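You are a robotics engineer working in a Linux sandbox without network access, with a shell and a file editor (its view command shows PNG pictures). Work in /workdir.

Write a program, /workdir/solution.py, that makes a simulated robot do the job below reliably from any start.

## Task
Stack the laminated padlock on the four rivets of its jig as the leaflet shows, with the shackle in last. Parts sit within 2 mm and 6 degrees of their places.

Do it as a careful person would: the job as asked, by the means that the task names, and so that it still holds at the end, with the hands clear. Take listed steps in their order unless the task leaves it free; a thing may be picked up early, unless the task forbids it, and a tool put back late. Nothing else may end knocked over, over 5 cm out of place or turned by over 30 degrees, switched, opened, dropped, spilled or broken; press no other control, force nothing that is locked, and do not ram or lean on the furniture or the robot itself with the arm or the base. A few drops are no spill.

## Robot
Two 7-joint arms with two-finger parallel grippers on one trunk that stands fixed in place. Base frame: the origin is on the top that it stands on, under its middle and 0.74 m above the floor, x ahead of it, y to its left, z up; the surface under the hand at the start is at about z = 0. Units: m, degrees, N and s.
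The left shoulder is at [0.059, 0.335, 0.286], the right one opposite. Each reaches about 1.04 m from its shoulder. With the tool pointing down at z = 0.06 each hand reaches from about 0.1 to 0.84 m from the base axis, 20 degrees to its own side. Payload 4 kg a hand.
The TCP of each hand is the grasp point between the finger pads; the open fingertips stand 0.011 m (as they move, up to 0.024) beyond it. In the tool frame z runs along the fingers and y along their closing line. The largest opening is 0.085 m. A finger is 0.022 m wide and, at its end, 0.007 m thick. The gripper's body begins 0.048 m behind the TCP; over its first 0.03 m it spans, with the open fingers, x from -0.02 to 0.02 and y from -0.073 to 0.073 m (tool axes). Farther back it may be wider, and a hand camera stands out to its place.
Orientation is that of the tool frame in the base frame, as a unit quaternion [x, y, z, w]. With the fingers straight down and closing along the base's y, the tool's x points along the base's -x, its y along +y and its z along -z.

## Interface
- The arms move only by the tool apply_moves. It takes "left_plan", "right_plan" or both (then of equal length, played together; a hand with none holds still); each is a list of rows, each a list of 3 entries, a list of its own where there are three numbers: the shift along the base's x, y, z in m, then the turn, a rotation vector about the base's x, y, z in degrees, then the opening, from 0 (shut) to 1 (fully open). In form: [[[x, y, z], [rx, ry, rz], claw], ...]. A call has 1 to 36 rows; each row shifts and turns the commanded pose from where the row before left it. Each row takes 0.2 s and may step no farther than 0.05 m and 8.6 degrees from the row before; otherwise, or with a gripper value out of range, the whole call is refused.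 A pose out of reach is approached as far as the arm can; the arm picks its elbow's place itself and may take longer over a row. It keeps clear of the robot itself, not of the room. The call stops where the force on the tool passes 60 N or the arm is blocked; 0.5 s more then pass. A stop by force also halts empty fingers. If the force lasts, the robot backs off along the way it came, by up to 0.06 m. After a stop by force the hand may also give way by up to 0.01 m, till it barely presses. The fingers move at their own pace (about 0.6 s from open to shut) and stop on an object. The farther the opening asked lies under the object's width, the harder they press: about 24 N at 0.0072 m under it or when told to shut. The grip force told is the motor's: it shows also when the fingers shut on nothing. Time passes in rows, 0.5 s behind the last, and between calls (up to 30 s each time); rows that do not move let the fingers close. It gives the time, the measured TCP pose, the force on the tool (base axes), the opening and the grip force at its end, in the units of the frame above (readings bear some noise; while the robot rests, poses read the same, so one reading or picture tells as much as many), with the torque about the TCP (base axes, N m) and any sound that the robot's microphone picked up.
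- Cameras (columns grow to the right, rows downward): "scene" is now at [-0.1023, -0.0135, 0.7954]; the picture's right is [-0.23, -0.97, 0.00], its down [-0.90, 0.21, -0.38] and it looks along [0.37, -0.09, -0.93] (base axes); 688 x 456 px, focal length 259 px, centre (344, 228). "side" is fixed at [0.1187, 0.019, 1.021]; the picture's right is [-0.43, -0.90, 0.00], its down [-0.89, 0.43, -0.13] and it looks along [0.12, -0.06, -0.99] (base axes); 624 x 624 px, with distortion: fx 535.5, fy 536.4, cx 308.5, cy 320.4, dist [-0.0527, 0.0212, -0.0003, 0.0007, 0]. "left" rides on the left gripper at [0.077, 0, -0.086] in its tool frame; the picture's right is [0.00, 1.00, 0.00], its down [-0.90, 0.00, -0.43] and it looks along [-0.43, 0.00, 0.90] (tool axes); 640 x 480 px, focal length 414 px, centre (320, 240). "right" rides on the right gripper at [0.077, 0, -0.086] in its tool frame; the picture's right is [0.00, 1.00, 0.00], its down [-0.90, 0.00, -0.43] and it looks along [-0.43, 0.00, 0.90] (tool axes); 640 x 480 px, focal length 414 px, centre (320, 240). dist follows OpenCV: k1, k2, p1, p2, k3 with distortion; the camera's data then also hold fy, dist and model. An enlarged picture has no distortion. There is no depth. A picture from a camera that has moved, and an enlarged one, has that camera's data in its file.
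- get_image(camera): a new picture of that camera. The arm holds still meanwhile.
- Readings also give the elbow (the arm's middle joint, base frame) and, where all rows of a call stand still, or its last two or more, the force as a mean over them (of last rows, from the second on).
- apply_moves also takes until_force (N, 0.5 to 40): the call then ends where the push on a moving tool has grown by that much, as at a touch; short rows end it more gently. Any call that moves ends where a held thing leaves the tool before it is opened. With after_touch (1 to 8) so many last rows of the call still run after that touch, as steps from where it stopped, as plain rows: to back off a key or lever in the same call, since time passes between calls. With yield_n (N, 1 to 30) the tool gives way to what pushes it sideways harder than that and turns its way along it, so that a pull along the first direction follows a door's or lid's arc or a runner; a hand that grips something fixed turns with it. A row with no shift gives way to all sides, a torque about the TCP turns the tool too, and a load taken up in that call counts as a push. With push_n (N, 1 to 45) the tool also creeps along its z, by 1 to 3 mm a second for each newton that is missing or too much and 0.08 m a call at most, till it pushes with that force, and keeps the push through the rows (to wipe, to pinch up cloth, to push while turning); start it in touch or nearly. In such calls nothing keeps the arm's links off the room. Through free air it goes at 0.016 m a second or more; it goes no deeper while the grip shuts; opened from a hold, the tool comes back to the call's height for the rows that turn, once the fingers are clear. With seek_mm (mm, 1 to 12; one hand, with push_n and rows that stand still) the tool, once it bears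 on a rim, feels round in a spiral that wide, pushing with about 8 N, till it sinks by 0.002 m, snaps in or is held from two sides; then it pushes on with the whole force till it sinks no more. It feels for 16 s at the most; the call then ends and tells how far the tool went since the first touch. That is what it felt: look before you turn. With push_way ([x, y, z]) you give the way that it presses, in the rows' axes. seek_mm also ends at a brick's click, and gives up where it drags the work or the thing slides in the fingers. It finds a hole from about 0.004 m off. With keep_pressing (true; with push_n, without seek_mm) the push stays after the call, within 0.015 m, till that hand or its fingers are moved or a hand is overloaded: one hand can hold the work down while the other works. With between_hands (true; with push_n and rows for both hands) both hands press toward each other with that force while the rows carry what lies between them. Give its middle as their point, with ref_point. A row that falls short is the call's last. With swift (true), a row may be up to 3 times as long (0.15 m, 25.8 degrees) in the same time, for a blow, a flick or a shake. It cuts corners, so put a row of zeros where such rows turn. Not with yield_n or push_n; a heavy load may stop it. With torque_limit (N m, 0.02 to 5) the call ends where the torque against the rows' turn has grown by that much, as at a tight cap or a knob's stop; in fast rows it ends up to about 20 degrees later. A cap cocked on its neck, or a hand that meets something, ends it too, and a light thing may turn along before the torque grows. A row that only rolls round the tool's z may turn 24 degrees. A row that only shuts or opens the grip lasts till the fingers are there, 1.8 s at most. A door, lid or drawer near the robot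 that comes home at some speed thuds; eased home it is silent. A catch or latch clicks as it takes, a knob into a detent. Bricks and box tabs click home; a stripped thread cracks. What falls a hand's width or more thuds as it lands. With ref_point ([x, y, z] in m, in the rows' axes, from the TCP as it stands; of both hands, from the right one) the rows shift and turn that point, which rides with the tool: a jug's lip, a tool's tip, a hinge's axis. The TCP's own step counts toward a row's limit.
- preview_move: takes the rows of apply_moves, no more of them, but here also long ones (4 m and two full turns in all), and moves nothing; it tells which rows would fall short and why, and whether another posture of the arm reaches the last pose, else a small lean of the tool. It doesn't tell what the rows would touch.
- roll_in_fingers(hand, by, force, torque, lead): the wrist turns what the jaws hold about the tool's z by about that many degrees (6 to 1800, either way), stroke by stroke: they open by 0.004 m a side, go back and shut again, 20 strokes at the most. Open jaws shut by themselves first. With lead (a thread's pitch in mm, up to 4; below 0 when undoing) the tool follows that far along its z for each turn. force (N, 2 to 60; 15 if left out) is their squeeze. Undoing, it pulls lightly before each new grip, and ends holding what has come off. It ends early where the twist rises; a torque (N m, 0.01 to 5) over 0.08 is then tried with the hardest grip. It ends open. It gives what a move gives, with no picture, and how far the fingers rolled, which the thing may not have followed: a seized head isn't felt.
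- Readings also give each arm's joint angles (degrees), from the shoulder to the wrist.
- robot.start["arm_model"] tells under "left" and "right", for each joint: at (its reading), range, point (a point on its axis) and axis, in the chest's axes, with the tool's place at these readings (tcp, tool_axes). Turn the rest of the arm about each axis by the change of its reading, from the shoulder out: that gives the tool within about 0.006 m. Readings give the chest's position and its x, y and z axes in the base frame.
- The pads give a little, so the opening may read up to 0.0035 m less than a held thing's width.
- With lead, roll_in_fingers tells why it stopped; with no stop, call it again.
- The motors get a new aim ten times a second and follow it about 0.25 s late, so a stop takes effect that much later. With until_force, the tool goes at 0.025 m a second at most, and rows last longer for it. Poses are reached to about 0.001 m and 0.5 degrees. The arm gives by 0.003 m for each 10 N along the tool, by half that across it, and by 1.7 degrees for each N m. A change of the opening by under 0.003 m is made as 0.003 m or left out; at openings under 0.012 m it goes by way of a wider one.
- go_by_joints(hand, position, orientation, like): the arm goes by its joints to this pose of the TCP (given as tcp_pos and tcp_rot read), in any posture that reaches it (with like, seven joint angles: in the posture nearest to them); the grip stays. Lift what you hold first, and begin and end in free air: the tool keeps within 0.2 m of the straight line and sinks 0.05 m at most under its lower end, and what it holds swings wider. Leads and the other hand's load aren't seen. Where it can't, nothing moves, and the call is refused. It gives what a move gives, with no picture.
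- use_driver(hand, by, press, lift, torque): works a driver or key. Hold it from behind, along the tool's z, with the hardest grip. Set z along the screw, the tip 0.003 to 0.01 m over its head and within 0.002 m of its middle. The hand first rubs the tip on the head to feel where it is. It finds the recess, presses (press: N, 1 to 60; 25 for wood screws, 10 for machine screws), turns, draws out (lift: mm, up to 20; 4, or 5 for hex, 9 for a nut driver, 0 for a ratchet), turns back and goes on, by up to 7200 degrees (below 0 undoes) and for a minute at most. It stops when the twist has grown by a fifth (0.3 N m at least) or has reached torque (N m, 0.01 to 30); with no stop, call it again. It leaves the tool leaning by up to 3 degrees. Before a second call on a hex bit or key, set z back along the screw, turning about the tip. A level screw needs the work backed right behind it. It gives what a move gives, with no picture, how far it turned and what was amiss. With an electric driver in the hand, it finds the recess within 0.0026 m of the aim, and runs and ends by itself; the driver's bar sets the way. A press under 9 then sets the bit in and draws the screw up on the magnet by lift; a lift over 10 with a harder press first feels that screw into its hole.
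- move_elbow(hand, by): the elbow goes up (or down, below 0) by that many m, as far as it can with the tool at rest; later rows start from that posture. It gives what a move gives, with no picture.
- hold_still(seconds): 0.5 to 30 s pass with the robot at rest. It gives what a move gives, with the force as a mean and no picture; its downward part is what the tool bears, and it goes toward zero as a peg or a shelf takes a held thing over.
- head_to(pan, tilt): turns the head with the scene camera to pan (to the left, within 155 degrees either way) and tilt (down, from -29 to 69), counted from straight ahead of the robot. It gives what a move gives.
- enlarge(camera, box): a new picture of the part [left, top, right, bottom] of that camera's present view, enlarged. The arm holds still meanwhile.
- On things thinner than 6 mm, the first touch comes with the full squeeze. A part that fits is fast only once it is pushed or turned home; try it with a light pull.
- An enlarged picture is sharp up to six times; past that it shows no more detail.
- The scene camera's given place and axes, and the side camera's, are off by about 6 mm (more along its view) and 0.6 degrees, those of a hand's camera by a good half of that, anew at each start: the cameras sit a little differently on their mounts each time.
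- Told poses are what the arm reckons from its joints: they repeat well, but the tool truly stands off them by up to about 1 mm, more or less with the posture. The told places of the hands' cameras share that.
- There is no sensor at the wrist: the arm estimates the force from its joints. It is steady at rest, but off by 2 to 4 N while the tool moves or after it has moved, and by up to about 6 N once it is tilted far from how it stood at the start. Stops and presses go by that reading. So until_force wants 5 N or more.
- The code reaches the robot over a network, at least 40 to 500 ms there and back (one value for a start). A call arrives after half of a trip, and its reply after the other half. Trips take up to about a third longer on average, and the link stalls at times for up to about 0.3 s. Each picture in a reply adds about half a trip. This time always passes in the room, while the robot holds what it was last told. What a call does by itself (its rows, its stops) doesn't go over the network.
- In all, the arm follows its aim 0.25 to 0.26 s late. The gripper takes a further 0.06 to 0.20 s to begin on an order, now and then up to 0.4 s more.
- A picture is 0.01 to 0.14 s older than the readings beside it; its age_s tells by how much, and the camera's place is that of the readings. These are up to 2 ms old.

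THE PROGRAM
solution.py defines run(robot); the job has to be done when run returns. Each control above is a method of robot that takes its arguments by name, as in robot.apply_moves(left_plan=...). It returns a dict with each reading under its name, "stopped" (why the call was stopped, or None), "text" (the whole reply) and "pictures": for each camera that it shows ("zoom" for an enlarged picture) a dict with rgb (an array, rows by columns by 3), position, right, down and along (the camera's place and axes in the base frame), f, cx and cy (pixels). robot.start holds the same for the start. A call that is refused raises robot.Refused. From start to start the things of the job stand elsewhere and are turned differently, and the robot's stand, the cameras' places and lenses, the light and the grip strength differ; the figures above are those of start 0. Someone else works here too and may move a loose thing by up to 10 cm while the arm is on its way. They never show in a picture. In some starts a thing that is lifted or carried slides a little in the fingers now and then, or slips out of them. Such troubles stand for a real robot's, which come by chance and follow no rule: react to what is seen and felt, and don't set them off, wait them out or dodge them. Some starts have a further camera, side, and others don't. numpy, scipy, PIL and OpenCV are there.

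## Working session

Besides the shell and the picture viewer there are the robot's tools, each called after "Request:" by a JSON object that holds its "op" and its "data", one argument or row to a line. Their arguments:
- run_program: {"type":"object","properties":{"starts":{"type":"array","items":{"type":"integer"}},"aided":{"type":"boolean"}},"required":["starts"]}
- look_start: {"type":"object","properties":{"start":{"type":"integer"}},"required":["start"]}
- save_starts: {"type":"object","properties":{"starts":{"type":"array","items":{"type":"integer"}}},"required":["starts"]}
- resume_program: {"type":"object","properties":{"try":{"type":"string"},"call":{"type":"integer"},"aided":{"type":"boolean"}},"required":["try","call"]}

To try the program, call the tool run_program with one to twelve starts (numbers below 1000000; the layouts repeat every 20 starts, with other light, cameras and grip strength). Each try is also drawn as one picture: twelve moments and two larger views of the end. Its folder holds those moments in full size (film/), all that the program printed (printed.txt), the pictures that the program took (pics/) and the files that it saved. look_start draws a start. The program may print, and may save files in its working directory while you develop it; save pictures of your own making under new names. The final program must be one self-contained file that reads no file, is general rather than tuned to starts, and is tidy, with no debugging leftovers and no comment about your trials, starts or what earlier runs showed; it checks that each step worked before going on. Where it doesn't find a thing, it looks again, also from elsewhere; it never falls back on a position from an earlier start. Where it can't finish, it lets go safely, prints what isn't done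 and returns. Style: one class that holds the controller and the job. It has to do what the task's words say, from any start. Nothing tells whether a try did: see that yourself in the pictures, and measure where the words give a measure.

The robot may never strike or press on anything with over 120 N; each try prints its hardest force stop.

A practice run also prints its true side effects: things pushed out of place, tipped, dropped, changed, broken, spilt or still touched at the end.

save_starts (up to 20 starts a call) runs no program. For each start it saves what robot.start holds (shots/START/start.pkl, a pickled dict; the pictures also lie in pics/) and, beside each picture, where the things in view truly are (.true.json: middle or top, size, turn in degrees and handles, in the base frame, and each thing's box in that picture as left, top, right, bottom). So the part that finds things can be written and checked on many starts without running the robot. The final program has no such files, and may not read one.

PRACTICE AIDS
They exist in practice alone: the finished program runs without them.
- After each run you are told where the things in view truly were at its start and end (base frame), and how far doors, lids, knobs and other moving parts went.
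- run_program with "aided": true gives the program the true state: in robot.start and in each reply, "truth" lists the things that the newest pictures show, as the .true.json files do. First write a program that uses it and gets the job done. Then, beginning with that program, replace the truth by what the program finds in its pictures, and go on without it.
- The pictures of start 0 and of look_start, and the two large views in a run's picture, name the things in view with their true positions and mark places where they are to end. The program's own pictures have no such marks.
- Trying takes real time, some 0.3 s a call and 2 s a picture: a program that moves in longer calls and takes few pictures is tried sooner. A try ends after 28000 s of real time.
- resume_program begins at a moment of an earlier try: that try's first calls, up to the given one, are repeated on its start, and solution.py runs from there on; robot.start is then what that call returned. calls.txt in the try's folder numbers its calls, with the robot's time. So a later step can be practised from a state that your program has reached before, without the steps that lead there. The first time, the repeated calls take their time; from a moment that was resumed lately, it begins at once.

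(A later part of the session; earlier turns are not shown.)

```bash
                self.jig = shift(*pose[:3, 3]) @ turn('z', np.degrees(np.arctan2(pose[1, 0], pose[0, 0])))
        return held

    def own_fingers(self, hand):
        return fingers(self.opening[hand]), self.tool[hand]

    def stack_screen(self):
        """What is stacked so far, a little shrunk, as a shape and its pose."""
        return (Prism(0, 0, 32, 17, 4, 0, self.stack_top() - 1.3),), self.jig

    def look(self, hand, points=None, margin=0.):
        """A picture from a hand's camera, enlarged on some points if they are given."""
        if points is None:
            reply = self.robot.get_image(camera=hand)
        else:
            start = self.robot.start['pictures'][hand]
            whole = Picture(None, self.tool[hand] @ self.mount(hand), start['f'],
                            np.array([start['cx'], start['cy']]), None)
            pixels, size = self.project(whole, points), np.array(start['rgb'].shape[1::-1])
            spread = np.ptp(pixels, axis=0) + 2 * margin * self.scale(whole, points.mean(0))
            half = size / 2 * np.clip((spread / size).max(), 1 / 6, 1)
            middle = np.clip((pixels.min(0) + pixels.max(0)) / 2, half, size - half)
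            box = np.r_[np.ceil(middle - half), np.floor(middle + half)]
            reply = self.robot.enlarge(camera=hand, box=box.astype(int).tolist())
        shot = reply['pictures'][hand if points is None else 'zoom']
        told = shift(*np.multiply(shot['position'], 1000))
        told[:3, :3] = Rotation.from_matrix(np.c_[shot['right'], shot['down'], shot['along']]).as_matrix()
        self.tool[hand] = told @ inv(MOUNT)
        return Picture(shot['rgb'], self.tool[hand] @ self.mount(hand), shot['f'],
                       np.array([shot['cx'], shot['cy']]) - .5, {})

    # ------------------------------------------------ fitting shapes to pictures

    @staticmethod
    def project(picture, points):
        local = carry(inv(picture.pose), points)
        return picture.focal * local[..., :2] / np.maximum(local[..., 2:], 1) + picture.centre

    @staticmethod
    def scale(picture, point):
        """Pixels to the mm at a point."""
        return picture.focal / norm(point - picture.pose[:3, 3])

    @staticmethod
    def visible_edges(picture, shape, pose, screens):
        """The edges of a shape that neither it nor the screens (shape, pose) hide."""
        eye = picture.pose[:3, 3]
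        points, tangents = edges(shape, carry(inv(pose), eye))
        seen = ~hidden(points, carry(inv(pose), eye), shape, -.45, 75)
        for screen, place in screens:
            seen &= ~hidden(carry(inv(place) @ pose, points), carry(inv(place), eye), screen, .6, 170)
        return points[seen], tangents[seen]

    def edge_pixels(self, picture, pose, points, tangents):
        """Where edge points fall in a picture, and the directions across them."""
        pixels = self.project(picture, carry(pose, points))
        along = unit(self.project(picture, carry(pose, points + .1 * tangents)) - pixels)
        return pixels, np.c_[-along[:, 1], along[:, 0]]

    @staticmethod
    def contrast(picture, blur, pixels, across):
        """How strong an edge of the given direction is at each pixel, against the grain."""
        blur = max(round(2 * blur) / 2, 1)
        if blur not in picture.slopes:
            dy, dx = np.gradient(cv2.GaussianBlur(picture.rgb.astype(np.float32), (0, 0), blur), axis=(0, 1))
            tensor = np.dstack([(dx * dx).sum(2), (dx * dy).sum(2), (dy * dy).sum(2)])
            picture.slopes[blur] = tensor / (np.median(tensor[..., 0] + tensor[..., 2]) + .02)
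        xx, xy, yy = cv2.split(cv2.remap(picture.slopes[blur], pixels.astype(np.float32), None, cv2.INTER_LINEAR))
        x, y = across[:, :1], across[:, 1:]
        power = np.maximum(xx * x * x + 2 * xy * x * y + yy * y * y, 0)
        return np.maximum(np.sqrt(power) - .7 * np.sqrt(np.maximum(xx + yy - power, 0)), 0)

    def locate(self, picture, shape, guesses, reach, doubt, screens=()):
        """Slide each guess over the picture, fit the likeliest; gives the best pose and score."""
        axis = np.arange(-int(reach / .8), int(reach / .8) + 1) * .8
        slides = np.stack(np.meshgrid(axis, axis), -1).reshape(-1, 2)
        ranked = []
        for guess in guesses:
            points, tangents = self.visible_edges(picture, shape, guess, screens)
            if len(points) > 20:
                every = len(points) // 100 + 1
                pixels, across = self.edge_pixels(picture, guess, points[::every], tangents[::every])
                scale = self.scale(picture, guess[:3, 3])
                strength = self.contrast(picture, .5 * scale, pixels[:, None] + scale * slides, across)
                merit = (strength / (strength + 4)).mean(0)
                ranked.append((merit.max(), shift(*picture.pose[:3, :2] @ slides[merit.argmax()]) @ guess))
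        ranked.sort(key=lambda option: -option[0])
        fits = [self.fit(picture, shape, guess, doubt, screens) for _, guess in ranked[:2 + len(ranked) // 8]]
        return max(fits, key=lambda fit: fit[1], default=(guesses[0], 0))

    def fit(self, picture, shape, guess, doubt, screens):
        """Draw a guess, uncertain by doubt on each axis, onto the edges in a picture.

        Gives the pose, and as its score the share of the modelled edges that were found.
        """
        pose, firmness = guess, np.array(doubt, float) ** -2
        for index, reach in enumerate((2, 1.4, 1, .7, .7, .5, .5)):
            if index in (0, 3):
                points, tangents = self.visible_edges(picture, shape, pose, screens)
                if len(points) < 20:
                    return guess, 0
            scale = self.scale(picture, pose[:3, 3])
            pixels, across = self.edge_pixels(picture, pose, points, tangents)
            offsets, weights = self.nearest_edges(picture, pixels, across, reach, scale)
            effect = np.transpose([
                ((self.project(picture, carry(nudge(pose, .01 * axis), points)) - pixels) * across).sum(1)
                for axis in np.eye(6)]) / (.01 * scale)
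            step = np.zeros(6)
            for _ in range(4):
                trust = weights / (1 + ((offsets - effect @ step) / (.3 * reach)) ** 2) ** 2 / .4 ** 2
                step = np.linalg.solve(effect.T @ (effect * trust[:, None]) + np.diag(firmness),
                                       effect.T @ (trust * offsets) + firmness * gap(guess, pose))
            pose = nudge(pose, step)
        return pose, (weights * np.exp(-((offsets - effect @ step) / .35) ** 2)).mean()

    def nearest_edges(self, picture, pixels, across, reach, scale):
        """How many mm across each pixel the likeliest edge lies, and how clear it is."""
        line = np.linspace(-1, 1, 25) * (reach * scale + 1.5)
        strength = self.contrast(picture, scale * min(.2, reach / 3),
                                 pixels[:, None] + across[:, None] * line[:, None], across)
        before, at, after = strength[:, :-2], strength[:, 1:-1], strength[:, 2:]
        merit = (at >= before) * (at > after) * np.sqrt(at) * np.exp(-1.5 * (line[1:-1] / line[-1]) ** 2)
        best = np.arange(len(merit)), merit.argmax(1)
        before, at, after = before[best], at[best], after[best]
        between = np.clip(.5 * (before - after) / np.minimum(before - 2 * at + after, -1e-6), -.5, .5)
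        offsets = (line[1:-1][best[1]] + (line[1] - line[0]) * between) / scale
        return offsets, np.clip((at - 1) / 3, 0, 1) * (merit[best] > 0)


def run(robot):
    PadlockJob(robot).run()
EOF
cat > src/dev.py <<'EOF'


# ---- development tracing (not part of the final program)
import pickle as _pk, time as _time
np.set_printoptions(precision=1, suppress=True, linewidth=200)
_log = open('trace.txt', 'w'); _n = [0]
def _p(*a): print(*a, file=_log, flush=True)
def _ps(T):
    if T is None: return 'None'
    return str(np.r_[T[:3, 3], Rotation.from_matrix(T[:3, :3]).as_euler('ZYX', degrees=True)])
def _wrap(name, after):
    f = getattr(PadlockJob, name)
    def g(self, *a, **k):
        r = f(self, *a, **k); after(self, r, *a, **k); return r
    setattr(PadlockJob, name, g)
_read = PadlockJob.read
def _rd(self, reply):
    self._r = reply; _read(self, reply)
PadlockJob.read = _rd
def _look(self, pic, hand, points=None, margin=0):
    _n[0] += 1; self._pic = _n[0]
    st = {k: v for k, v in self.__dict__.items() if k not in ('robot', '_r', 'paper')}
    st['loose'] = [tuple(p) for p in self.loose]; st['setbacks'] = Counter()
    cv2.imwrite(f'p{_n[0]:03d}.png', pic.rgb[:, :, ::-1])
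    _pk.dump(dict(pose=pic.pose, focal=pic.focal, centre=pic.centre, hand=hand, state=st, calls=[]), open(f'p{_n[0]:03d}.pkl', 'wb'))
_wrap('look', _look)
def _loc(self, r, picture, shape, guesses, reach, doubt, screens=()):
    kind = next((k for k, v in SHAPES.items() if v is shape), 'pads')
    f = f'p{self._pic:03d}.pkl'; d = _pk.load(open(f, 'rb'))
    d['calls'].append(dict(kind=kind, cam=picture.pose, guesses=guesses, reach=reach, doubt=doubt, screens=[([tuple(p[:8]) + (tuple(map(tuple, p.holes)),) if isinstance(p, Prism) else tuple(p) for p in s], T) for s, T in screens], result=r))
    _pk.dump(d, open(f, 'wb'))
    _p(f'      locate p{self._pic} {kind} {r[1]:.2f} {_ps(r[0])} d0 {gap(r[0], guesses[0])}')
_wrap('locate', _loc)
_wrap('recognise', lambda s, r, *a: _p(f'    recognise p{s._pic} {r[0].kind} {r[1]:.2f} {_ps(r[0].pose)}'))
_wrap('identify', lambda s, r, h, look, spot, yaw, *a: _p(f'   identify {look.kinds[0]} {spot} {yaw} -> {r and r.kind}'))
_wrap('scan', lambda s, r, h: _p(f'  scan {h} {s.tool[h][:3, 3]} missing {dict(s.missing())} leaflet {_ps(s.leaflet)} mount {np.array(s.mount_errors[h]).round(2).tolist()}'))
_wrap('in_reach', lambda s, r, p: _p(f'  plan {p.part.kind} {p.part.pose[:3, 3]} {p.hand} {tuple(p.grip)} cost {p.cost:.1f} final {p.final} yaw {s.polar(p.hand, s.grasp(p.part, p.grip))[3]:.0f}>{s.polar(p.hand, p.goal @ inv(p.part.pose) @ s.grasp(p.part, p.grip))[3]:.0f} ok {r}'))
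def _mv(s, r, h, poses, steps=45, touch=None):
    q = s._r
    if not r or touch or q.get('sound'):
        _p(f'    move {h} t={q["clock"]} {"ok" if r else "SHORT"} {gap(s.tool[h], poses[-1])} F {q[h + "_ft_force"]} w {s.opening[h]:.1f} {(q["stopped"] or "")[:110]} {q.get("sound") or ""} {"" if r or touch else s.joints[h]}')
_wrap('move', _mv)
for _name in ('pick', 'measure'): _wrap(_name, lambda s, r, *a, _name=_name: _p(f'  {_name} {_ps(r)} w {s.opening[s.working]:.1f} jig {_ps(s.jig)}'))
for _name in ('lower', 'insert', 'confirm', 'set_down', 'straighten'): _wrap(_name, lambda s, r, *a, _name=_name: _p(f'  {_name} {r}'))
def _add(s, r, kind, seat):
    _p(f'ADD {kind} {seat} {r} t={s._r["clock"]} cpu={_time.process_time():.0f}')
    if not r: print('retry', kind, seat, end='; ')
_wrap('add', _add)
EOF
cat > mk.sh <<'EOF'
cd /workdir; cat src/main.py src/dev.py > solution.py; python3 -m py_compile solution.py
EOF
sh mk.sh; wc -l src/main.py
```

```text
1096 src/main.py
```

```bash
cd /workdir && ls && sed -n 1,420p src/main.py
```

```text
__pycache__
aided0.py
base0.py
dims.json
dims_new.json
dump.py
explib.py
meas.py
mk.sh
mont.py
pics
rect0.py
runs
shots
solution.py
src
start0
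t1.py
t2.py
t3.py
t4.py
truth.py
"""Stack the laminated padlock on the four rivets of its jig.

Lengths are in mm, angles in degrees, and poses are 4 x 4 matrices in the base
frame. A part's origin is the middle of its underside, with x along its length.

The hand cameras, calibrated on the finger pads, do all the seeing: colour tells
where a part may lie, and its modelled edges, fitted to the picture, tell what it
is and how it lies. The same fit measures each part in the fingers against the
jig before it is lowered, and on the stack after it is let go.
"""
from collections import Counter, namedtuple
from functools import lru_cache
from itertools import product

import cv2
import numpy as np
from numpy.linalg import inv, norm
from scipy.spatial.transform import Rotation


# ---------------------------------------------------------------------- poses

def shift(x=0., y=0., z=0.):
    pose = np.eye(4)
    pose[:3, 3] = x, y, z
    return pose


def turn(axes, angles):
    pose = np.eye(4)
    pose[:3, :3] = Rotation.from_euler(axes, angles, degrees=True).as_matrix()
    return pose


def carry(pose, points):
    return np.asarray(points) @ pose[:3, :3].T + pose[:3, 3]


def gap(to, start):
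    """The shift and the rotation vector that lead from one pose to another."""
    rotation = Rotation.from_matrix(to[:3, :3] @ start[:3, :3].T)
    return np.r_[to[:3, 3] - start[:3, 3], rotation.as_rotvec(degrees=True)]


def nudge(pose, step):
    """The pose moved by a step of the form that gap gives."""
    moved = shift(*pose[:3, 3] + step[:3])
    moved[:3, :3] = Rotation.from_rotvec(step[3:], degrees=True).as_matrix() @ pose[:3, :3]
    return moved


def unit(vectors):
    return vectors / norm(vectors, axis=-1, keepdims=True)


# --------------------------------------------------------------------- shapes

# A shape is a tuple of these. A prism is a rounded rectangle drawn out along z,
# with a chamfer at either end (None where that end shows no edge).
Prism = namedtuple('Prism', 'x y half_x half_y radius bottom top chamfers holes',
                   defaults=((0, 0), ()))
Bow = namedtuple('Bow', 'span radius z')
Line = namedtuple('Line', 'start end count')


def rod(x, y, radius, bottom, top, chamfers=(0, 0)):
    return Prism(x, y, radius, radius, radius, bottom, top, chamfers)


def plan_distance(prism, points):
    x = np.abs(points[..., 0] - prism.x) - prism.half_x + prism.radius
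    y = np.abs(points[..., 1] - prism.y) - prism.half_y + prism.radius
    return corner_distance(x, y) - prism.radius


def corner_distance(a, b):
    return np.hypot(np.maximum(a, 0), np.maximum(b, 0)) + np.minimum(np.maximum(a, b), 0)


def distance(shape, points):
    """The signed distance of points from a shape."""
    nearest, z = np.full(points.shape[:-1], 1e3), points[..., 2]
    for piece in shape:
        if isinstance(piece, Bow):
            radial = np.hypot(points[..., 0], np.maximum(z - piece.z, 0)) - piece.span
            aside = np.hypot(points[..., 1], np.minimum(z - piece.z, 0))
            nearest = np.minimum(nearest, np.hypot(radial, aside) - piece.radius)
        elif isinstance(piece, Prism):
            plan = plan_distance(piece, points)
            for hole in piece.holes:
                plan = np.maximum(plan, -plan_distance(hole, points))
            height = np.maximum(piece.bottom - z, z - piece.top)
            nearest = np.minimum(nearest, corner_distance(plan, height))
    return nearest


@lru_cache(maxsize=512)
def outline(prism, step):
    """Points round a prism's plan, and their outward normals."""
    half = np.array([prism.half_x, prism.half_y])
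    straight = half - prism.radius
    count = max(int(1.57 * prism.radius / step), 2 if straight.any() else 5)
    points, normals = [], []
    for side, (x, y) in enumerate(((1, 0), (0, 1), (-1, 0), (0, -1))):
        angle = (side + (np.arange(count) + .5) / count) * np.pi / 2
        outward = np.c_[np.cos(angle), np.sin(angle)]
        length = straight[1 - side % 2]
        along = np.linspace(-length, length, 2 * int(2 * length / step) + 1)[1::2]
        points += [np.sign(outward) * straight + prism.radius * outward,
                   half * (x, y) + np.outer(along, (-y, x))]
        normals += [outward, np.tile((x, y), (len(along), 1))]
    return np.vstack(points) + (prism.x, prism.y), np.vstack(normals)


def bow_line(bow, step):
    """Points along the middle of a bow, and their tangents."""
    angle = np.linspace(0, np.pi, int(np.pi * bow.span / step))
    x, z = np.cos(angle), np.sin(angle)
    return np.c_[bow.span * x, 0 * x, bow.z + bow.span * z], np.c_[-z, 0 * x, x]


@lru_cache(maxsize=64)
def skin(shape, step=4.):
    """Points spread over the outside of a shape."""
    points = []
    for piece in shape:
        if isinstance(piece, Bow):
            middle, tangents = bow_line(piece, step)
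            for offset in (np.cross(tangents, (0, 1, 0)), np.array([0, 1, 0])):
                points += [middle + piece.radius * offset, middle - piece.radius * offset]
        else:
            plan = outline(piece, step)[0]
            heights = np.linspace(piece.bottom, piece.top, int((piece.top - piece.bottom) / step) + 2)
            points += [np.c_[plan, np.full(len(plan), z)] for z in heights]
    return np.vstack(points)


def rim_edges(prism, side, eye, step):
    """Yield the rims of a prism (side 1) or of a hole (side -1) that show from the eye."""
    plan, normals = outline(prism, step)
    normals = side * normals
    outside = ((eye[:2] - plan) * normals).sum(1)
    for z, chamfer, up in zip((prism.bottom, prism.top), prism.chamfers, (-1, 1)):
        if chamfer is not None:
            above = (eye[2] - z) * up
            wall, face, bevel = outside > 0, above > 0, outside + above > 0
            inset = chamfer * np.where(wall, bevel & ~face, ~bevel)
            points = np.c_[plan - normals * inset[:, None], z - up * (chamfer - inset)]
            yield points[wall | face], np.c_[-normals[:, 1], normals[:, 0], 0 * inset][wall | face]


def flank_edges(prism, eye, step):
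    """Yield the two sides of a rod's silhouette."""
    x, y = eye[:2] - (prism.x, prism.y)
    if prism.top - prism.bottom > 6 and np.hypot(x, y) > 1.5 * prism.radius:
        low, high = (chamfer or 0 for chamfer in prism.chamfers)
        z = np.arange(prism.bottom + low + .8, prism.top - high - .4, step)
        for side in (1, -1):
            angle = np.arctan2(y, x) + side * np.arccos(prism.radius / np.hypot(x, y))
            foot = (prism.x + prism.radius * np.cos(angle), prism.y + prism.radius * np.sin(angle))
            yield np.c_[np.tile(foot, (len(z), 1)), z], np.tile((0., 0., 1.), (len(z), 1))


def edges(shape, eye, step=1.2):
    """Points and tangents of the edges that a shape turns to the eye."""
    found = []
    for piece in shape:
        if isinstance(piece, Line):
            tangent = unit(np.subtract(piece.end, piece.start))
            found.append((np.linspace(*piece), np.tile(tangent, (piece.count, 1))))
        elif isinstance(piece, Bow):
            middle, tangents = bow_line(piece, step)
            aside = piece.radius * unit(np.cross(tangents, eye - middle))
            found += [(middle + aside, tangents), (middle - aside, tangents)]
        else:
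            found += rim_edges(piece, 1, eye, step)
            for hole in piece.holes:
                found += rim_edges(hole, -1, eye, step)
            if piece.half_x == piece.radius:
                found += flank_edges(piece, eye, step)
    return tuple(np.vstack(column) for column in zip(*found))


def hidden(points, eye, shape, margin, reach):
    """Which points have the shape between them and the eye, within reach of them."""
    steps = np.r_[.7, 1.4, np.arange(2.2, 12, 1.2), np.arange(13, reach, 3)]
    rays = points[:, None] + unit(eye - points)[:, None] * steps[:, None]
    return (distance(shape, rays) < margin).any(1)


# ---------------------------------------------------------------- the padlock

RIVETS = tuple(product((26.6, -26.6), (11.5, -11.5)))
RIVET_TOP = 68.
JIG_TOP = 16.
LEVELS = np.array([0., 9., 17.])  # the table, the boards on it, the rails on those


def plate(*holes, size=(32, 17, 4.7), thickness=4, chamfer=.45):
    """A plate with the four rivet holes and further ones, given as the plans of prisms."""
    depth = (0, thickness, (chamfer, chamfer))
    plans = [(x, y, 2.4, 2.4, 2.4) for x, y in RIVETS] + list(holes)
    return (Prism(0, 0, *size, *depth, tuple(Prism(*plan, *depth) for plan in plans)),)


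SHAPES = {
    'jig': (Prism(0, 0, 54.9, 37.5, 3, 0, JIG_TOP, (None, 2.4)),
            *(rod(x, y, 2, JIG_TOP, RIVET_TOP, (None, 1.5)) for x, y in RIVETS)),
    'bumper': plate((0, 0, 8.35, 8.35, 8.35), size=(35, 20, 7), thickness=7, chamfer=.9),
    'body plate': plate((0, 0, 8.4, 8.4, 8.4)),
    'window plate': plate((0, 0, 24.4, 6, 1.2)),
    'top plate': plate((19.1, 0, 5.1, 5.1, 5.1), (-19.1, 0, 5.1, 5.1, 5.1)),
    'core': (rod(0, 0, 7.95, 0, 27, (.7, .7)), rod(0, 0, 2.5, 27, 34, (None, 1.3))),
    'bar': (Prism(0, 0, 13.45, 5.5, 2, 0, 12, (.9, .9), (rod(0, 0, 2.9, 0, 12, (.85, .85)),)),),
    'shackle': (rod(19.1, 0, 4.7, 0, 48.3, (1, None)), rod(-19.1, 0, 4.7, 0, 48.3, (1, None)),
                Bow(19.1, 4.7, 48.3)),
}
PLATES = ('body plate', 'window plate', 'top plate')
SHACKLE_BLOCK = (Prism(0, 0, 33, 14, 2, 0, 14),)
LEAFLET = (Prism(150, 0, 150, 210, 1, -130, 0),)  # from its lower edge up its slope
LEAFLET_SLOPE = 63.

# The leaflet's steps: each part, and the height at which it sits on the jig.
STEPS = (('bumper', 16), *(('body plate', z) for z in range(23, 43, 4)), ('core', 16),
         ('window plate', 43), ('bar', 43), ('window plate', 47), ('window plate', 51),
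         ('top plate', 55), ('top plate', 59), ('shackle', 43))

# How a part is held: its width for each direction of the jaws' closing line (the
# first is preferred), the height of the grip, and how far below that the fingers end.
Hold = namedtuple('Hold', 'widths height depth')
HOLDS = {
    'bumper': Hold({0: 70, 90: 40}, 3.5, 3.5),
    **dict.fromkeys(PLATES, Hold({0: 64, 90: 34}, 2, 4.5)),
    'core': Hold(dict.fromkeys(range(0, 180, 30), 16), 23, 4),
    'bar': Hold({90: 11, 0: 27}, 8.5, 3.5),
    'shackle': Hold({0: 47.6}, 40, 9),
}

# How things show from above: the kinds that look alike, their colour, the ways they
# may rest, and the height of what shows that colour. Larger things come first.
UPRIGHT, ON_SIDE, ON_END = np.eye(4), turn('x', 90), turn('y', 90)
Look = namedtuple('Look', 'kinds colour rests height')
LOOKS = (Look(('jig',), 'grey', (UPRIGHT,), 16),
         Look(('bumper',), 'blue', (UPRIGHT,), 17),
         Look(PLATES, 'metal', (UPRIGHT,), 15),
         Look(('core',), 'yellow', (UPRIGHT, ON_SIDE), 17),
         Look(('bar',), 'red', (UPRIGHT, ON_SIDE, ON_END), 12),
         Look(('shackle',), 'grey', (ON_SIDE,), 12),
         Look(('shackle',), 'grey', (UPRIGHT,), 74))

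# ------------------------------------------------------------------ the robot

SIDES = {'left': 1, 'right': -1}
SHOULDERS = {hand: np.array([60., 333. * side, 286.]) for hand, side in SIDES.items()}
UPPER_ARM, FOREARM, WRIST = 421., 314., 310.
JOINT_RANGE = np.array([(-125, 3, -90, 18, -91, -112, -163), (125, 95, 90, 142, 91, 112, 163)])
JOINT_EASE = np.array([20, 8, 1, 20, 50, 12, 25])  # this near its end a joint is strained
COLUMNS = (rod(60, 330, 48, 0, 380), rod(60, -330, 48, 0, 380), rod(0, 0, 55, 0, 800))
FULL_OPENING = 85.
DOWN = turn('y', 180)
MOUNT = shift(76.8, 0, -85.9) @ turn('YZ', (-25.53, 90))  # a hand's camera in its tool frame
TRAVEL_HEIGHT = 150.
TILTS = (0, 10, -10, 20, -20, 32, -32, 45, -45, 58, -58)
TOUCH = 7.  # N


def tip(opening):
    """How far the fingertips stand beyond the TCP; they swing on links of 57 mm."""
    return np.sqrt(57 ** 2 - (opening / 2 - 5) ** 2) - 32.2


def fingers(opening):
    """Pad, backing and linkage of both fingers, in the tool frame."""
    y, z = opening / 2, tip(opening)
    return tuple(piece for side in (1, -1) for piece in (
        Prism(0, side * (y + 3.3), 11, 3.3, .5, z - 38, z),
        Prism(0, side * (y + 10.5), 8, 4, .5, z - 45, z - 6.5),
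        Prism(0, side * (y + 19), 16, 18, 1, z - 70, z - 39)))


def gripper_body(opening):
    """Palm, wrist and camera, in the tool frame."""
    return (Prism(0, 0, 20, 73, 5, -80, tip(opening) - 57), rod(0, 0, 45, -350, -75),
            Prism(75, 0, 33, 32, 20, -130, -72))


def pad_edges(opening):
    """The straight edges that the finger pads show to the hand's camera."""
    z, lines = tip(opening), []
    for side in (1, -1):
        face, seam, back, near, far = side * (opening / 2 + np.array([0, 1.43, 6.5, 2.2, 5.8]))
        lines += [Line((-11, face, z - 30), (-11, face, z - 6), 20),
                  Line((-6, face, z), (6, face, z), 14),
                  Line((11, seam, z - 35), (11, seam, z - 6), 20),
                  Line((11, back, z - 35), (11, back, z - 6), 20),
                  Line((11, near, z - 37.5), (11, far, z - 37.5), 10),
                  Line((9, near, z - .67), (9, far, z - .67), 10)]
    return tuple(lines)


Picture = namedtuple('Picture', 'rgb pose focal centre slopes')
Part = namedtuple('Part', 'kind pose')
Grip = namedtuple('Grip', 'direction width tilt')
Plan = namedtuple('Plan', 'cost hand part grip goal final')


class PadlockJob:
    """The controller of both arms, and the job that it does with them."""

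    def __init__(self, robot):
        self.robot = robot
        self.tool, self.opening, self.joints = {}, {}, {}
        self.read(robot.start)
        self.aim = dict(self.tool)
        self.asked = dict.fromkeys(SIDES, FULL_OPENING)
        self.mount_errors = {hand: [] for hand in SIDES}
        self.working = None  # the hand that is out of its parking place
        self.jig = None
        self.leaflet = None
        self.paper = np.empty((0, 2))  # where the leaflet was seen, cast on the table
        self.loose = []
        self.done = 0
        self.setbacks = Counter()

    # ------------------------------------------------------------------ the job

    def run(self):
        try:
            self.set_out()
            for kind, seat in STEPS:
                if not any(self.add(kind, seat) for _ in range(12)):
                    raise RuntimeError(f'the {kind} did not get to its place')
                self.done += 1
                self.setbacks.clear()
            print('The padlock is stacked.')
        except (RuntimeError, self.robot.Refused) as trouble:
            print(f'Stopped: {trouble}. Not stacked:', ', '.join(k for k, _ in STEPS[self.done:]))
        self.change_to(None)

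    def set_out(self):
        """Bring both arms into their working posture, calibrate the cameras and survey."""
        for hand in SIDES:
            self.move(hand, [shift(z=max(350 - self.aim[hand][2, 3], 0)) @ self.aim[hand]])
        for hand, side in SIDES.items():
            self.straighten(hand, self.view(hand, 350, 330 * side))
        for hand, side in SIDES.items():
            self.change_to(hand)
            for y in (330, 90):
                self.travel(hand, self.view(hand, 350, y * side))
                self.scan(hand)

    def add(self, kind, seat):
        """One try at bringing a part of this kind to its seat; tells whether it sits there."""
        self.find_missing(kind)
        plan = self.choose(kind, seat)
        held = self.pick(plan) if plan else None
        if held is None:
            return False
        if not plan.final:
            self.set_down(plan, held, plan.goal)
            return False
        return self.insert(plan, held) and self.confirm(plan)

    def pick(self, plan):
        """Take the part as planned; gives its pose in the tool frame, or None."""
        hand, (kind, expected), grip = plan.hand, plan.part, plan.grip
        self.setbacks[hand, grip] += 1
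        self.set_jaws(hand, self.wide(grip))
        if not self.travel(hand, self.hover(self.grasp(plan.part, grip))):
            return None
        self.forget(plan.part)
        part = self.inspect(hand, plan.part)
        if part is None:
            self.search_round(expected[:3, 3])
            return None
        grasp = self.grasp(part, grip)
        if part.kind != kind or norm(gap(part.pose, expected)[3:]) > 12 or \
                self.clearance(grasp, self.wide(grip)) < 0:
            self.loose.append(part)
            return None
        approach = [grasp @ shift(z=-35), grasp @ shift(z=-10), grasp]
        reached = self.feel(hand, approach, steps=(8, 5, 2))
        if reached:
            self.squeeze(hand, grip.width - 10)
        if not (reached and self.holds(hand, grip)):
            self.let_go(hand, self.wide(grip))
            self.loose.append(part)
            return None
        self.move(hand, [shift(z=20) @ self.aim[hand]], 8)
        return inv(grasp) @ part.pose

    def insert(self, plan, held):
        """Line the held part up over the rivets, lower it to its seat and let go."""
        hand, kind = plan.hand, plan.part.kind
        on_jig = inv(self.jig) @ plan.goal
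        seat = on_jig[2, 3]
        above = shift(z=RIVET_TOP + 8 - seat)
        self.travel(hand, above @ plan.goal @ inv(held), 35)
        for _ in range(8):
            if not self.holds(hand, plan.grip):
                break
            held = self.measure(hand, kind, held)
            if held is None:
                break
            seated = self.jig @ on_jig @ inv(held)
            if kind == 'core':
                seated = self.jig @ on_jig @ inv(self.square_round(held, inv(seated) @ plan.goal))
            if norm(gap(above @ seated, self.tool[hand])) > 3:
                self.move(hand, [above @ seated], 10)
                continue
            if self.lower(plan, held, seated, seat):
                self.let_go(hand, plan.grip.width + 5, above @ seated)
                return True
            self.move(hand, [shift(z=(above @ seated - self.aim[hand])[2, 3]) @ self.aim[hand]], 8)
        if self.holds(hand, plan.grip):
            self.set_down(plan, inv(self.grasp(plan.part, plan.grip)) @ plan.part.pose, plan.part.pose)
        else:
            self.search_round(self.tool[hand][:3, 3])
        return False
```

```bash
cd /workdir && sed -n 420,780p src/main.py
```

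```text
    @staticmethod
    def square_round(held, like):
        return held

    def lower(self, plan, held, seated, seat):
        """Go down till the part or the fingertips land; tells whether that was low enough."""
        hand = plan.hand
        tips = carry(seated, skin(fingers(plan.grip.width)))[:, 2].min() - self.jig[2, 3]
        left_over = max(self.stack_top() - tips, 0)
        mouth = RIVET_TOP if plan.part.kind in (*PLATES, 'bumper') else max(self.stack_top(), seat + 7)
        ways = [shift(z=z) @ seated for z in (RIVET_TOP + 4 - seat, mouth + 2 - seat, left_over - 2.5)]
        for _ in range(3):
            ahead = [way for way in ways if way[2, 3] < self.aim[hand][2, 3]] or ways[-1:]
            before = self.tool[hand][2, 3]
            self.move(hand, ahead, (2, 4, 2)[-len(ahead):], TOUCH)
            if not self.holds(hand, plan.grip):
                return False
            if self.tool[hand][2, 3] - seated[2, 3] < left_over + 1.8:
                return True
            if before - self.tool[hand][2, 3] < 1.5:
                break
        return False

    def confirm(self, plan):
        """Look whether the part that was let go sits on its seat."""
        hand, kind = plan.hand, plan.part.kind
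        goal = self.jig @ shift(z=(inv(self.jig) @ plan.goal)[2, 3])
        picture = self.look(hand, carry(goal, skin(SHAPES[kind])), 14)
        guesses = [shift(z=z) @ goal for z in (0, 2, -2, 4, -4, 7)]
        pose, score = self.locate(picture, SHAPES[kind], guesses, 1, (1, 1, 4, 3, 3, 3),
                                  [self.own_fingers(hand), self.stack_screen()])
        error = gap(pose, goal)
        return score > .4 and norm(error[:3]) < 1.8 and norm(error[3:]) < 5

    def set_down(self, plan, held, pose):
        """Put the held part down away from the jig."""
        hand, there = plan.hand, pose @ inv(held)
        self.travel(hand, shift(z=30) @ there, 35)
        self.move(hand, [shift(z=8) @ there, shift(z=-3) @ there], (5, 1.5), TOUCH)
        self.let_go(hand, self.wide(plan.grip))
        self.loose.append(Part(plan.part.kind, pose))

    def stack_top(self):
        tops = [seat + SHAPES[kind][0].top for kind, seat in STEPS[:self.done]
                if kind in (*PLATES, 'bumper')]
        return max(tops, default=JIG_TOP)

    def forget(self, part):
        self.loose = [other for other in self.loose if other is not part]

    # ----------------------------------------------------------------- planning

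    def choose(self, kind, seat):
        """The cheapest plan that touches nothing and that the arm can follow."""
        plans = [plan for part in self.loose if part.kind == kind for plan in self.plans(part, seat)]
        plans.sort(key=lambda plan: plan.cost)
        clear = []
        for plan in plans:
            if len(clear) >= 30 or (len(clear) >= 12 and plan.cost > clear[0].cost + 8):
                break
            crowding = self.crowding(plan)
            if crowding < np.inf:
                clear.append(plan._replace(cost=plan.cost + crowding))
        for plan in sorted(clear, key=lambda plan: plan.cost):
            self.change_to(plan.hand)
            if self.in_reach(plan):
                return plan
        return None

    def plans(self, part, seat):
        """Yield the ways to take a part to its seat, or to stand it up where it lies."""
        hold, lying = HOLDS[part.kind], abs(part.pose[2, 2]) < .7
        preferred = next(iter(hold.widths.values()))
        spot = shift(*self.middle(part)[:2], self.lowest(part))
        for (line, width), flip, tilt in product(hold.widths.items(), (0, 180), TILTS):
            grip = Grip(line + flip, width, tilt)
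            if abs((part.pose @ turn('z', line))[2, 0]) > .4:
                continue
            grasp = self.grasp(part, grip)
            turns = np.arange(0, 360, 90) - line if part.kind == 'core' else (0, 180)
            goals = [(self.jig @ shift(z=seat) @ turn('z', angle), True) for angle in turns]
            goals += [(spot @ turn('z', angle), False) for angle in range(0, 360, 45) if lying]
            for hand in SIDES:
                taking = (max(self.strain(hand, grasp), self.strain(hand, self.hover(grasp)))
                          + 3 * (hand != self.working) + 3 * (width != preferred)
                          + 2 * self.setbacks[hand, grip] + abs(tilt) / 5)
                for goal, final in goals if taking < np.inf else ():
                    there = goal @ inv(part.pose) @ grasp
                    lean = np.degrees(np.arccos(np.clip(-there[2, 2], -1, 1)))
                    rolls = [self.polar(hand, pose)[3] for pose in (self.aim[hand], grasp, there)]
                    cost = (taking + self.strain(hand, there) + lean / 5 + 10 * (not final)
                            + np.abs(np.diff(rolls)).sum() / 120)
                    if lean < 60 and cost < np.inf:
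                        yield Plan(cost, hand, part, grip, goal, final)

    def grasp(self, part, grip):
        """The tool pose that makes this grip on a part."""
        hold = HOLDS[part.kind]
        point = carry(part.pose, (0, 0, hold.height))
        closing = (part.pose @ turn('z', grip.direction))[:3, 0]
        ahead = unit(np.cross(closing, (0, 0, 1)))
        frame = shift(*point)
        frame[:3, :3] = np.c_[ahead, closing, np.cross(ahead, closing)]
        lowest = self.lowest(part)
        floor = LEVELS[1] if lowest > LEVELS[2] - 3 else lowest
        depth = min(hold.depth, point[2] - floor - abs(closing[2]) * (grip.width / 2 + 7))
        # Set the lowest corner of the pads that deep, with their overlap centred on the point.
        sin, cos = np.sin(np.radians(abs(grip.tilt))), np.cos(np.radians(grip.tilt))
        behind = max(depth, 1) * sin / cos
        overlap = min(max(depth, 1) / max(sin * cos, 1e-6), 22 / cos)
        along = (11 * cos + behind - overlap / 2) * np.sign(grip.tilt)
        return frame @ shift(along, 0, 11 * sin - depth) @ turn('y', 180 - grip.tilt) @ shift(z=-tip(grip.width))

    @staticmethod
    def hover(grasp):
        return grasp @ shift(z=-70)

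    @staticmethod
    def wide(grip):
        return min(grip.width + 11, FULL_OPENING)

    @staticmethod
    def lowest(part):
        return carry(part.pose, skin(SHAPES[part.kind]))[:, 2].min()

    @staticmethod
    def middle(part):
        points = skin(SHAPES[part.kind])
        return carry(part.pose, (points.min(0) + points.max(0)) / 2)

    def crowding(self, plan):
        """A cost for how near a plan takes the hand to other things; infinite if it touches."""
        grasp = self.grasp(plan.part, plan.grip)
        there = plan.goal @ inv(plan.part.pose) @ grasp
        tips = carry(there, skin(fingers(plan.grip.width)))[:, 2].min()
        there = shift(z=max((self.stack_top() if plan.final else plan.goal[2, 3]) - tips, 0)) @ there
        poses = [(grasp @ shift(z=-back), self.wide(plan.grip)) for back in (0, 25, 50, 70)]
        poses += [(there, plan.grip.width + 5), (shift(z=25) @ there, plan.grip.width + 5)]
        room, cost = np.inf, 0
        for pose, opening in poses:
            room = min(room, self.clearance(pose, opening, plan.part))
            if room < .5:
                return np.inf
            cost = max(cost, 6 * (distance(COLUMNS, carry(pose, skin(gripper_body(opening), 15.))).min() < 5))
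        return cost + max(5 - room, 0)

    def clearance(self, pose, opening, but=None):
        """The room between the hand and everything known, less a margin for the large things."""
        things = [carry(self.jig, skin(SHAPES['jig'][1:]))]
        if norm(pose[:2, 3] - self.jig[:2, 3]) > 45:
            things += [carry(self.jig, skin(SHAPES['jig'][:1] + self.stack_screen()[0]))]
        for part in self.loose:
            if part is not but:
                things.append(carry(part.pose, skin(SHAPES[part.kind])))
            if part.kind == 'shackle' and part.pose[2, 2] > .9:
                things.append(carry(part.pose, skin(SHACKLE_BLOCK)))
        room = distance(fingers(opening) + gripper_body(opening), carry(inv(pose), np.vstack(things))).min()
        return min(room, self.headroom(pose, opening))

    def headroom(self, pose, opening):
        """The room left by the table, the leaflet and the bounds of the workplace."""
        body = carry(pose, skin(gripper_body(opening), 15.))
        room = [body[:, 2].min() - 22, 665 - np.abs(body[:, 1]).max()]
        if self.jig is not None:
            room.append(self.jig[0, 3] + 325 - body[:, 0].max())
        if self.leaflet is not None:
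            points = np.vstack([body, carry(pose, skin(fingers(opening), 15.))])
            room.append(distance(LEAFLET, carry(inv(self.leaflet), points)).min() - 10)
        return min(room)

    def in_reach(self, plan):
        """Ask the arm whether it can follow a plan from where it stands."""
        hand, grasp = plan.hand, self.grasp(plan.part, plan.grip)
        there = plan.goal @ inv(plan.part.pose) @ grasp
        poses = self.route(hand, self.aim[hand], self.hover(grasp)) + [grasp] + self.route(hand, grasp, there)
        try:
            reply = self.robot.preview_move(**{hand + '_plan': self.rows(hand, poses, 1e4, 90)})
        except self.robot.Refused:
            return False
        return 'every row is in reach' in reply['text']

    # ---------------------------------------------------------- arms and fingers

    def read(self, reply):
        for hand in SIDES:
            self.tool[hand] = shift(*np.multiply(reply[hand + '_tcp_pos'], 1000))
            self.tool[hand][:3, :3] = Rotation.from_quat(reply[hand + '_tcp_rot']).as_matrix()
            self.opening[hand] = reply[hand + '_opening'] * 1000
            self.joints[hand] = np.array(reply[hand + '_joint angles'])

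    def rows(self, hand, poses, steps, swing=8.):
        rows = []
        for start, end, step in zip([self.aim[hand]] + poses, poses, np.broadcast_to(steps, len(poses))):
            way = gap(end, start)
            count = int(max(norm(way[:3]) / step, norm(way[3:]) / swing)) + 1
            row = [(way[:3] / count / 1000).tolist(), (way[3:] / count).tolist(),
                   float(self.asked[hand] / FULL_OPENING)]
            rows += [row] * count
        return rows

    def move(self, hand, poses, steps=45., touch=None):
        """Go through poses, by at most so many mm a row; tells whether the hand arrived."""
        rows = self.rows(hand, poses, steps)
        options = {'until_force': touch} if touch else {}
        for first in range(0, len(rows), 36):
            reply = self.robot.apply_moves(**{hand + '_plan': rows[first:first + 36]}, **options)
            self.read(reply)
            if reply['stopped']:
                break
        miss = gap(self.tool[hand], poses[-1])
        arrived = not reply['stopped'] and norm(miss) < 3
        self.aim[hand] = nudge(poses[-1], miss / 2) if arrived else self.tool[hand]
        return arrived

    def feel(self, hand, poses, steps):
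        """Go through poses unless something is in the way; tells whether the hand got there."""
        for _ in range(2):
            self.move(hand, poses, steps, TOUCH)
            if norm(gap(self.tool[hand], poses[-1])[:3]) < 2:
                return True
            poses, steps = poses[-1:], steps[-1:]
        return False

    def set_jaws(self, hand, opening):
        """Bring empty fingers to an opening."""
        for _ in range(3):
            self.asked[hand] = opening
            if abs(self.opening[hand] - opening) < 2:
                return
            self.move(hand, [self.aim[hand]] * 2)
        if abs(self.opening[hand] - opening) > 3.5:
            raise RuntimeError(f'the {hand} fingers do not follow')

    def squeeze(self, hand, opening):
        self.asked[hand] = max(opening, 0)
        self.move(hand, [self.aim[hand]] * 3)

    def holds(self, hand, grip):
        return abs(self.opening[hand] - grip.width) < 3.5

    def let_go(self, hand, opening, back_to=None):
        """Open the fingers and draw them away, along their length if no pose is given."""
        self.set_jaws(hand, opening)
        aim = self.aim[hand]
        away = aim @ shift(z=-45) if back_to is None else shift(z=back_to[2, 3] - aim[2, 3]) @ aim
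        self.move(hand, [away], 12)

    @staticmethod
    def posture(hand, pose):
        """The joint angles that reach a pose with the elbow up; the left arm mirrors the right."""
        mirror = np.diag([1., -SIDES[hand], 1.])
        x, y, z = mirror @ (carry(pose, (0, 0, -WRIST)) - SHOULDERS[hand])
        far = np.clip(norm((x, y, z)), UPPER_ARM - FOREARM + 1, UPPER_ARM + FOREARM - .1)
        bearing, lift, bend = np.degrees([
            np.arctan2(y, x),
            np.arctan2(np.hypot(x, y), z) - np.arccos((far ** 2 + UPPER_ARM ** 2 - FOREARM ** 2) / (2 * far * UPPER_ARM)),
            np.arccos((far ** 2 - UPPER_ARM ** 2 - FOREARM ** 2) / (2 * UPPER_ARM * FOREARM))])
        wrist = turn('ZY', (bearing, lift + bend))[:3, :3].T @ mirror @ pose[:3, :3] @ mirror
        twist = np.degrees(np.arctan(wrist[1, 2] / (wrist[0, 2] or 1e-9)))
        rest = turn('z', -twist)[:3, :3] @ wrist
        flex, roll = np.degrees([np.arctan2(rest[0, 2], rest[2, 2]), np.arctan2(rest[1, 0], rest[1, 1])])
        return np.array([bearing, lift, 0, bend, -twist, flex, -roll % 360 - 180])

    def strain(self, hand, pose):
        """A cost for how near a pose takes the joints to their ends; infinite beyond them."""
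        joints = self.posture(hand, pose)
        room = np.minimum(joints - JOINT_RANGE[0], JOINT_RANGE[1] - joints)
        return 3 * np.maximum(1 - room / JOINT_EASE, 0).sum() if room.min() > 0 else np.inf

    @staticmethod
    def polar(hand, pose):
        """A pose as the wrist's range and bearing, the TCP's height, and yaw, roll and tilt."""
        x, y, _ = carry(pose, (0, 0, -WRIST)) - SHOULDERS[hand]
        bearing = np.degrees(np.arctan2(y, x))
        yaw, roll, tilt = Rotation.from_matrix((pose @ DOWN)[:3, :3]).as_euler('ZXY', degrees=True)
        yaw = bearing + SIDES[hand] * (SIDES[hand] * (yaw - bearing) % 360)
        return np.array([np.hypot(x, y), bearing, pose[2, 3], yaw, roll, tilt])

    @staticmethod
    def from_polar(hand, polar):
        pose, bearing = shift(z=polar[2]) @ turn('ZXY', polar[3:]) @ DOWN, np.radians(polar[1])
        wrist = SHOULDERS[hand][:2] + polar[0] * np.array([np.cos(bearing), np.sin(bearing)])
        pose[:2, 3] = wrist + WRIST * pose[:2, 2]
        return pose

    def route(self, hand, start, end):
        """Poses that lead up, round the shoulder without winding the wrist, and down."""
        for height in (TRAVEL_HEIGHT, 220, 300):
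            ends = np.array([self.polar(hand, start), self.polar(hand, end)])
            ends[:, 2] = np.maximum(ends[:, 2], height)
            count = int(np.abs((ends[1] - ends[0]) / (100, 12, 100, 40, 20, 20)).max()) + 2
            poses = [self.from_polar(hand, polar) for polar in np.linspace(*ends, count)]
            if all(self.headroom(pose, 60) > 0 for pose in poses[1:-1]):
                break
        return poses + [end]

    def travel(self, hand, pose, step=45.):
        return self.move(hand, self.route(hand, self.aim[hand], pose), step)

    def straighten(self, hand, pose):
        """Go to a pose by the joints, so as to end with the elbow up and the wrist unwound."""
        try:
            self.read(self.robot.go_by_joints(
                hand=hand, position=(pose[:3, 3] / 1000).tolist(),
                orientation=Rotation.from_matrix(pose[:3, :3]).as_quat().tolist(),
                like=self.posture(hand, pose).tolist()))
        except self.robot.Refused:
            return False
        self.aim[hand] = self.tool[hand]
        return True

    def change_to(self, hand):
        """Park the hand at work, unless it is this one."""
        if self.working not in (None, hand):
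            side = SIDES[self.working]
            place = self.from_polar(self.working, (320, 52 * side, TRAVEL_HEIGHT, 110 * side, 0, 0))
            if not self.travel(self.working, place):
                self.travel(self.working, place)
        self.working = hand

    # ----------------------------------------------------------- finding things

    def missing(self):
        wanted = Counter(kind for kind, _ in STEPS[self.done:]) + Counter(jig=self.jig is None)
        return wanted - Counter(part.kind for part in self.loose)

    def find_missing(self, kind):
        """Look from more and more places till the jig and a part of this kind are known."""
        for x, y, height in ((350, 330, 450), (350, 90, 450), (270, 200, 380), (420, 200, 380),
                             (420, 420, 380), (300, 0, 380), (300, 450, 380)):
            for hand in sorted(SIDES, key=lambda hand: hand != self.working):
                if self.jig is not None and any(part.kind == kind for part in self.loose):
                    return
                self.scan_from(hand, x, y * SIDES[hand], height)
        if self.jig is None or all(part.kind != kind for part in self.loose):
            raise RuntimeError('the jig was not found' if self.jig is None else f'no {kind} was found')

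    def search_round(self, point):
        """Look for what is missing from above and round a point."""
        for x, y, height in ((0, 0, 330), (60, 70, 380), (-40, -70, 380)):
            if self.missing():
                self.scan_from(self.working, point[0] + x, point[1] + y, height)

    def view(self, hand, x, y, height=450.):
        """The easiest tool pose whose camera looks down on a point of the table."""
        options = []
        for yaw, slant in product(range(0, 360, 15), (0, 12, 25)):
            camera = turn('ZY', (yaw * SIDES[hand], 25.5 - slant)) @ DOWN @ MOUNT
            camera[:3, 3] = (x, y, 0) - height * camera[:3, 2]
            pose = camera @ inv(MOUNT)
            cost = self.strain(hand, pose) + slant / 3 + min(yaw, 360 - yaw) / 30
            options.append((cost, pose))
        options.sort(key=lambda option: option[0])
        return next((pose for cost, pose in options
                     if cost < np.inf and self.headroom(pose, FULL_OPENING) > 0), None)

    def scan_from(self, hand, x, y, height):
        pose = self.view(hand, x, y, height)
        if pose is not None:
            self.change_to(hand)
```

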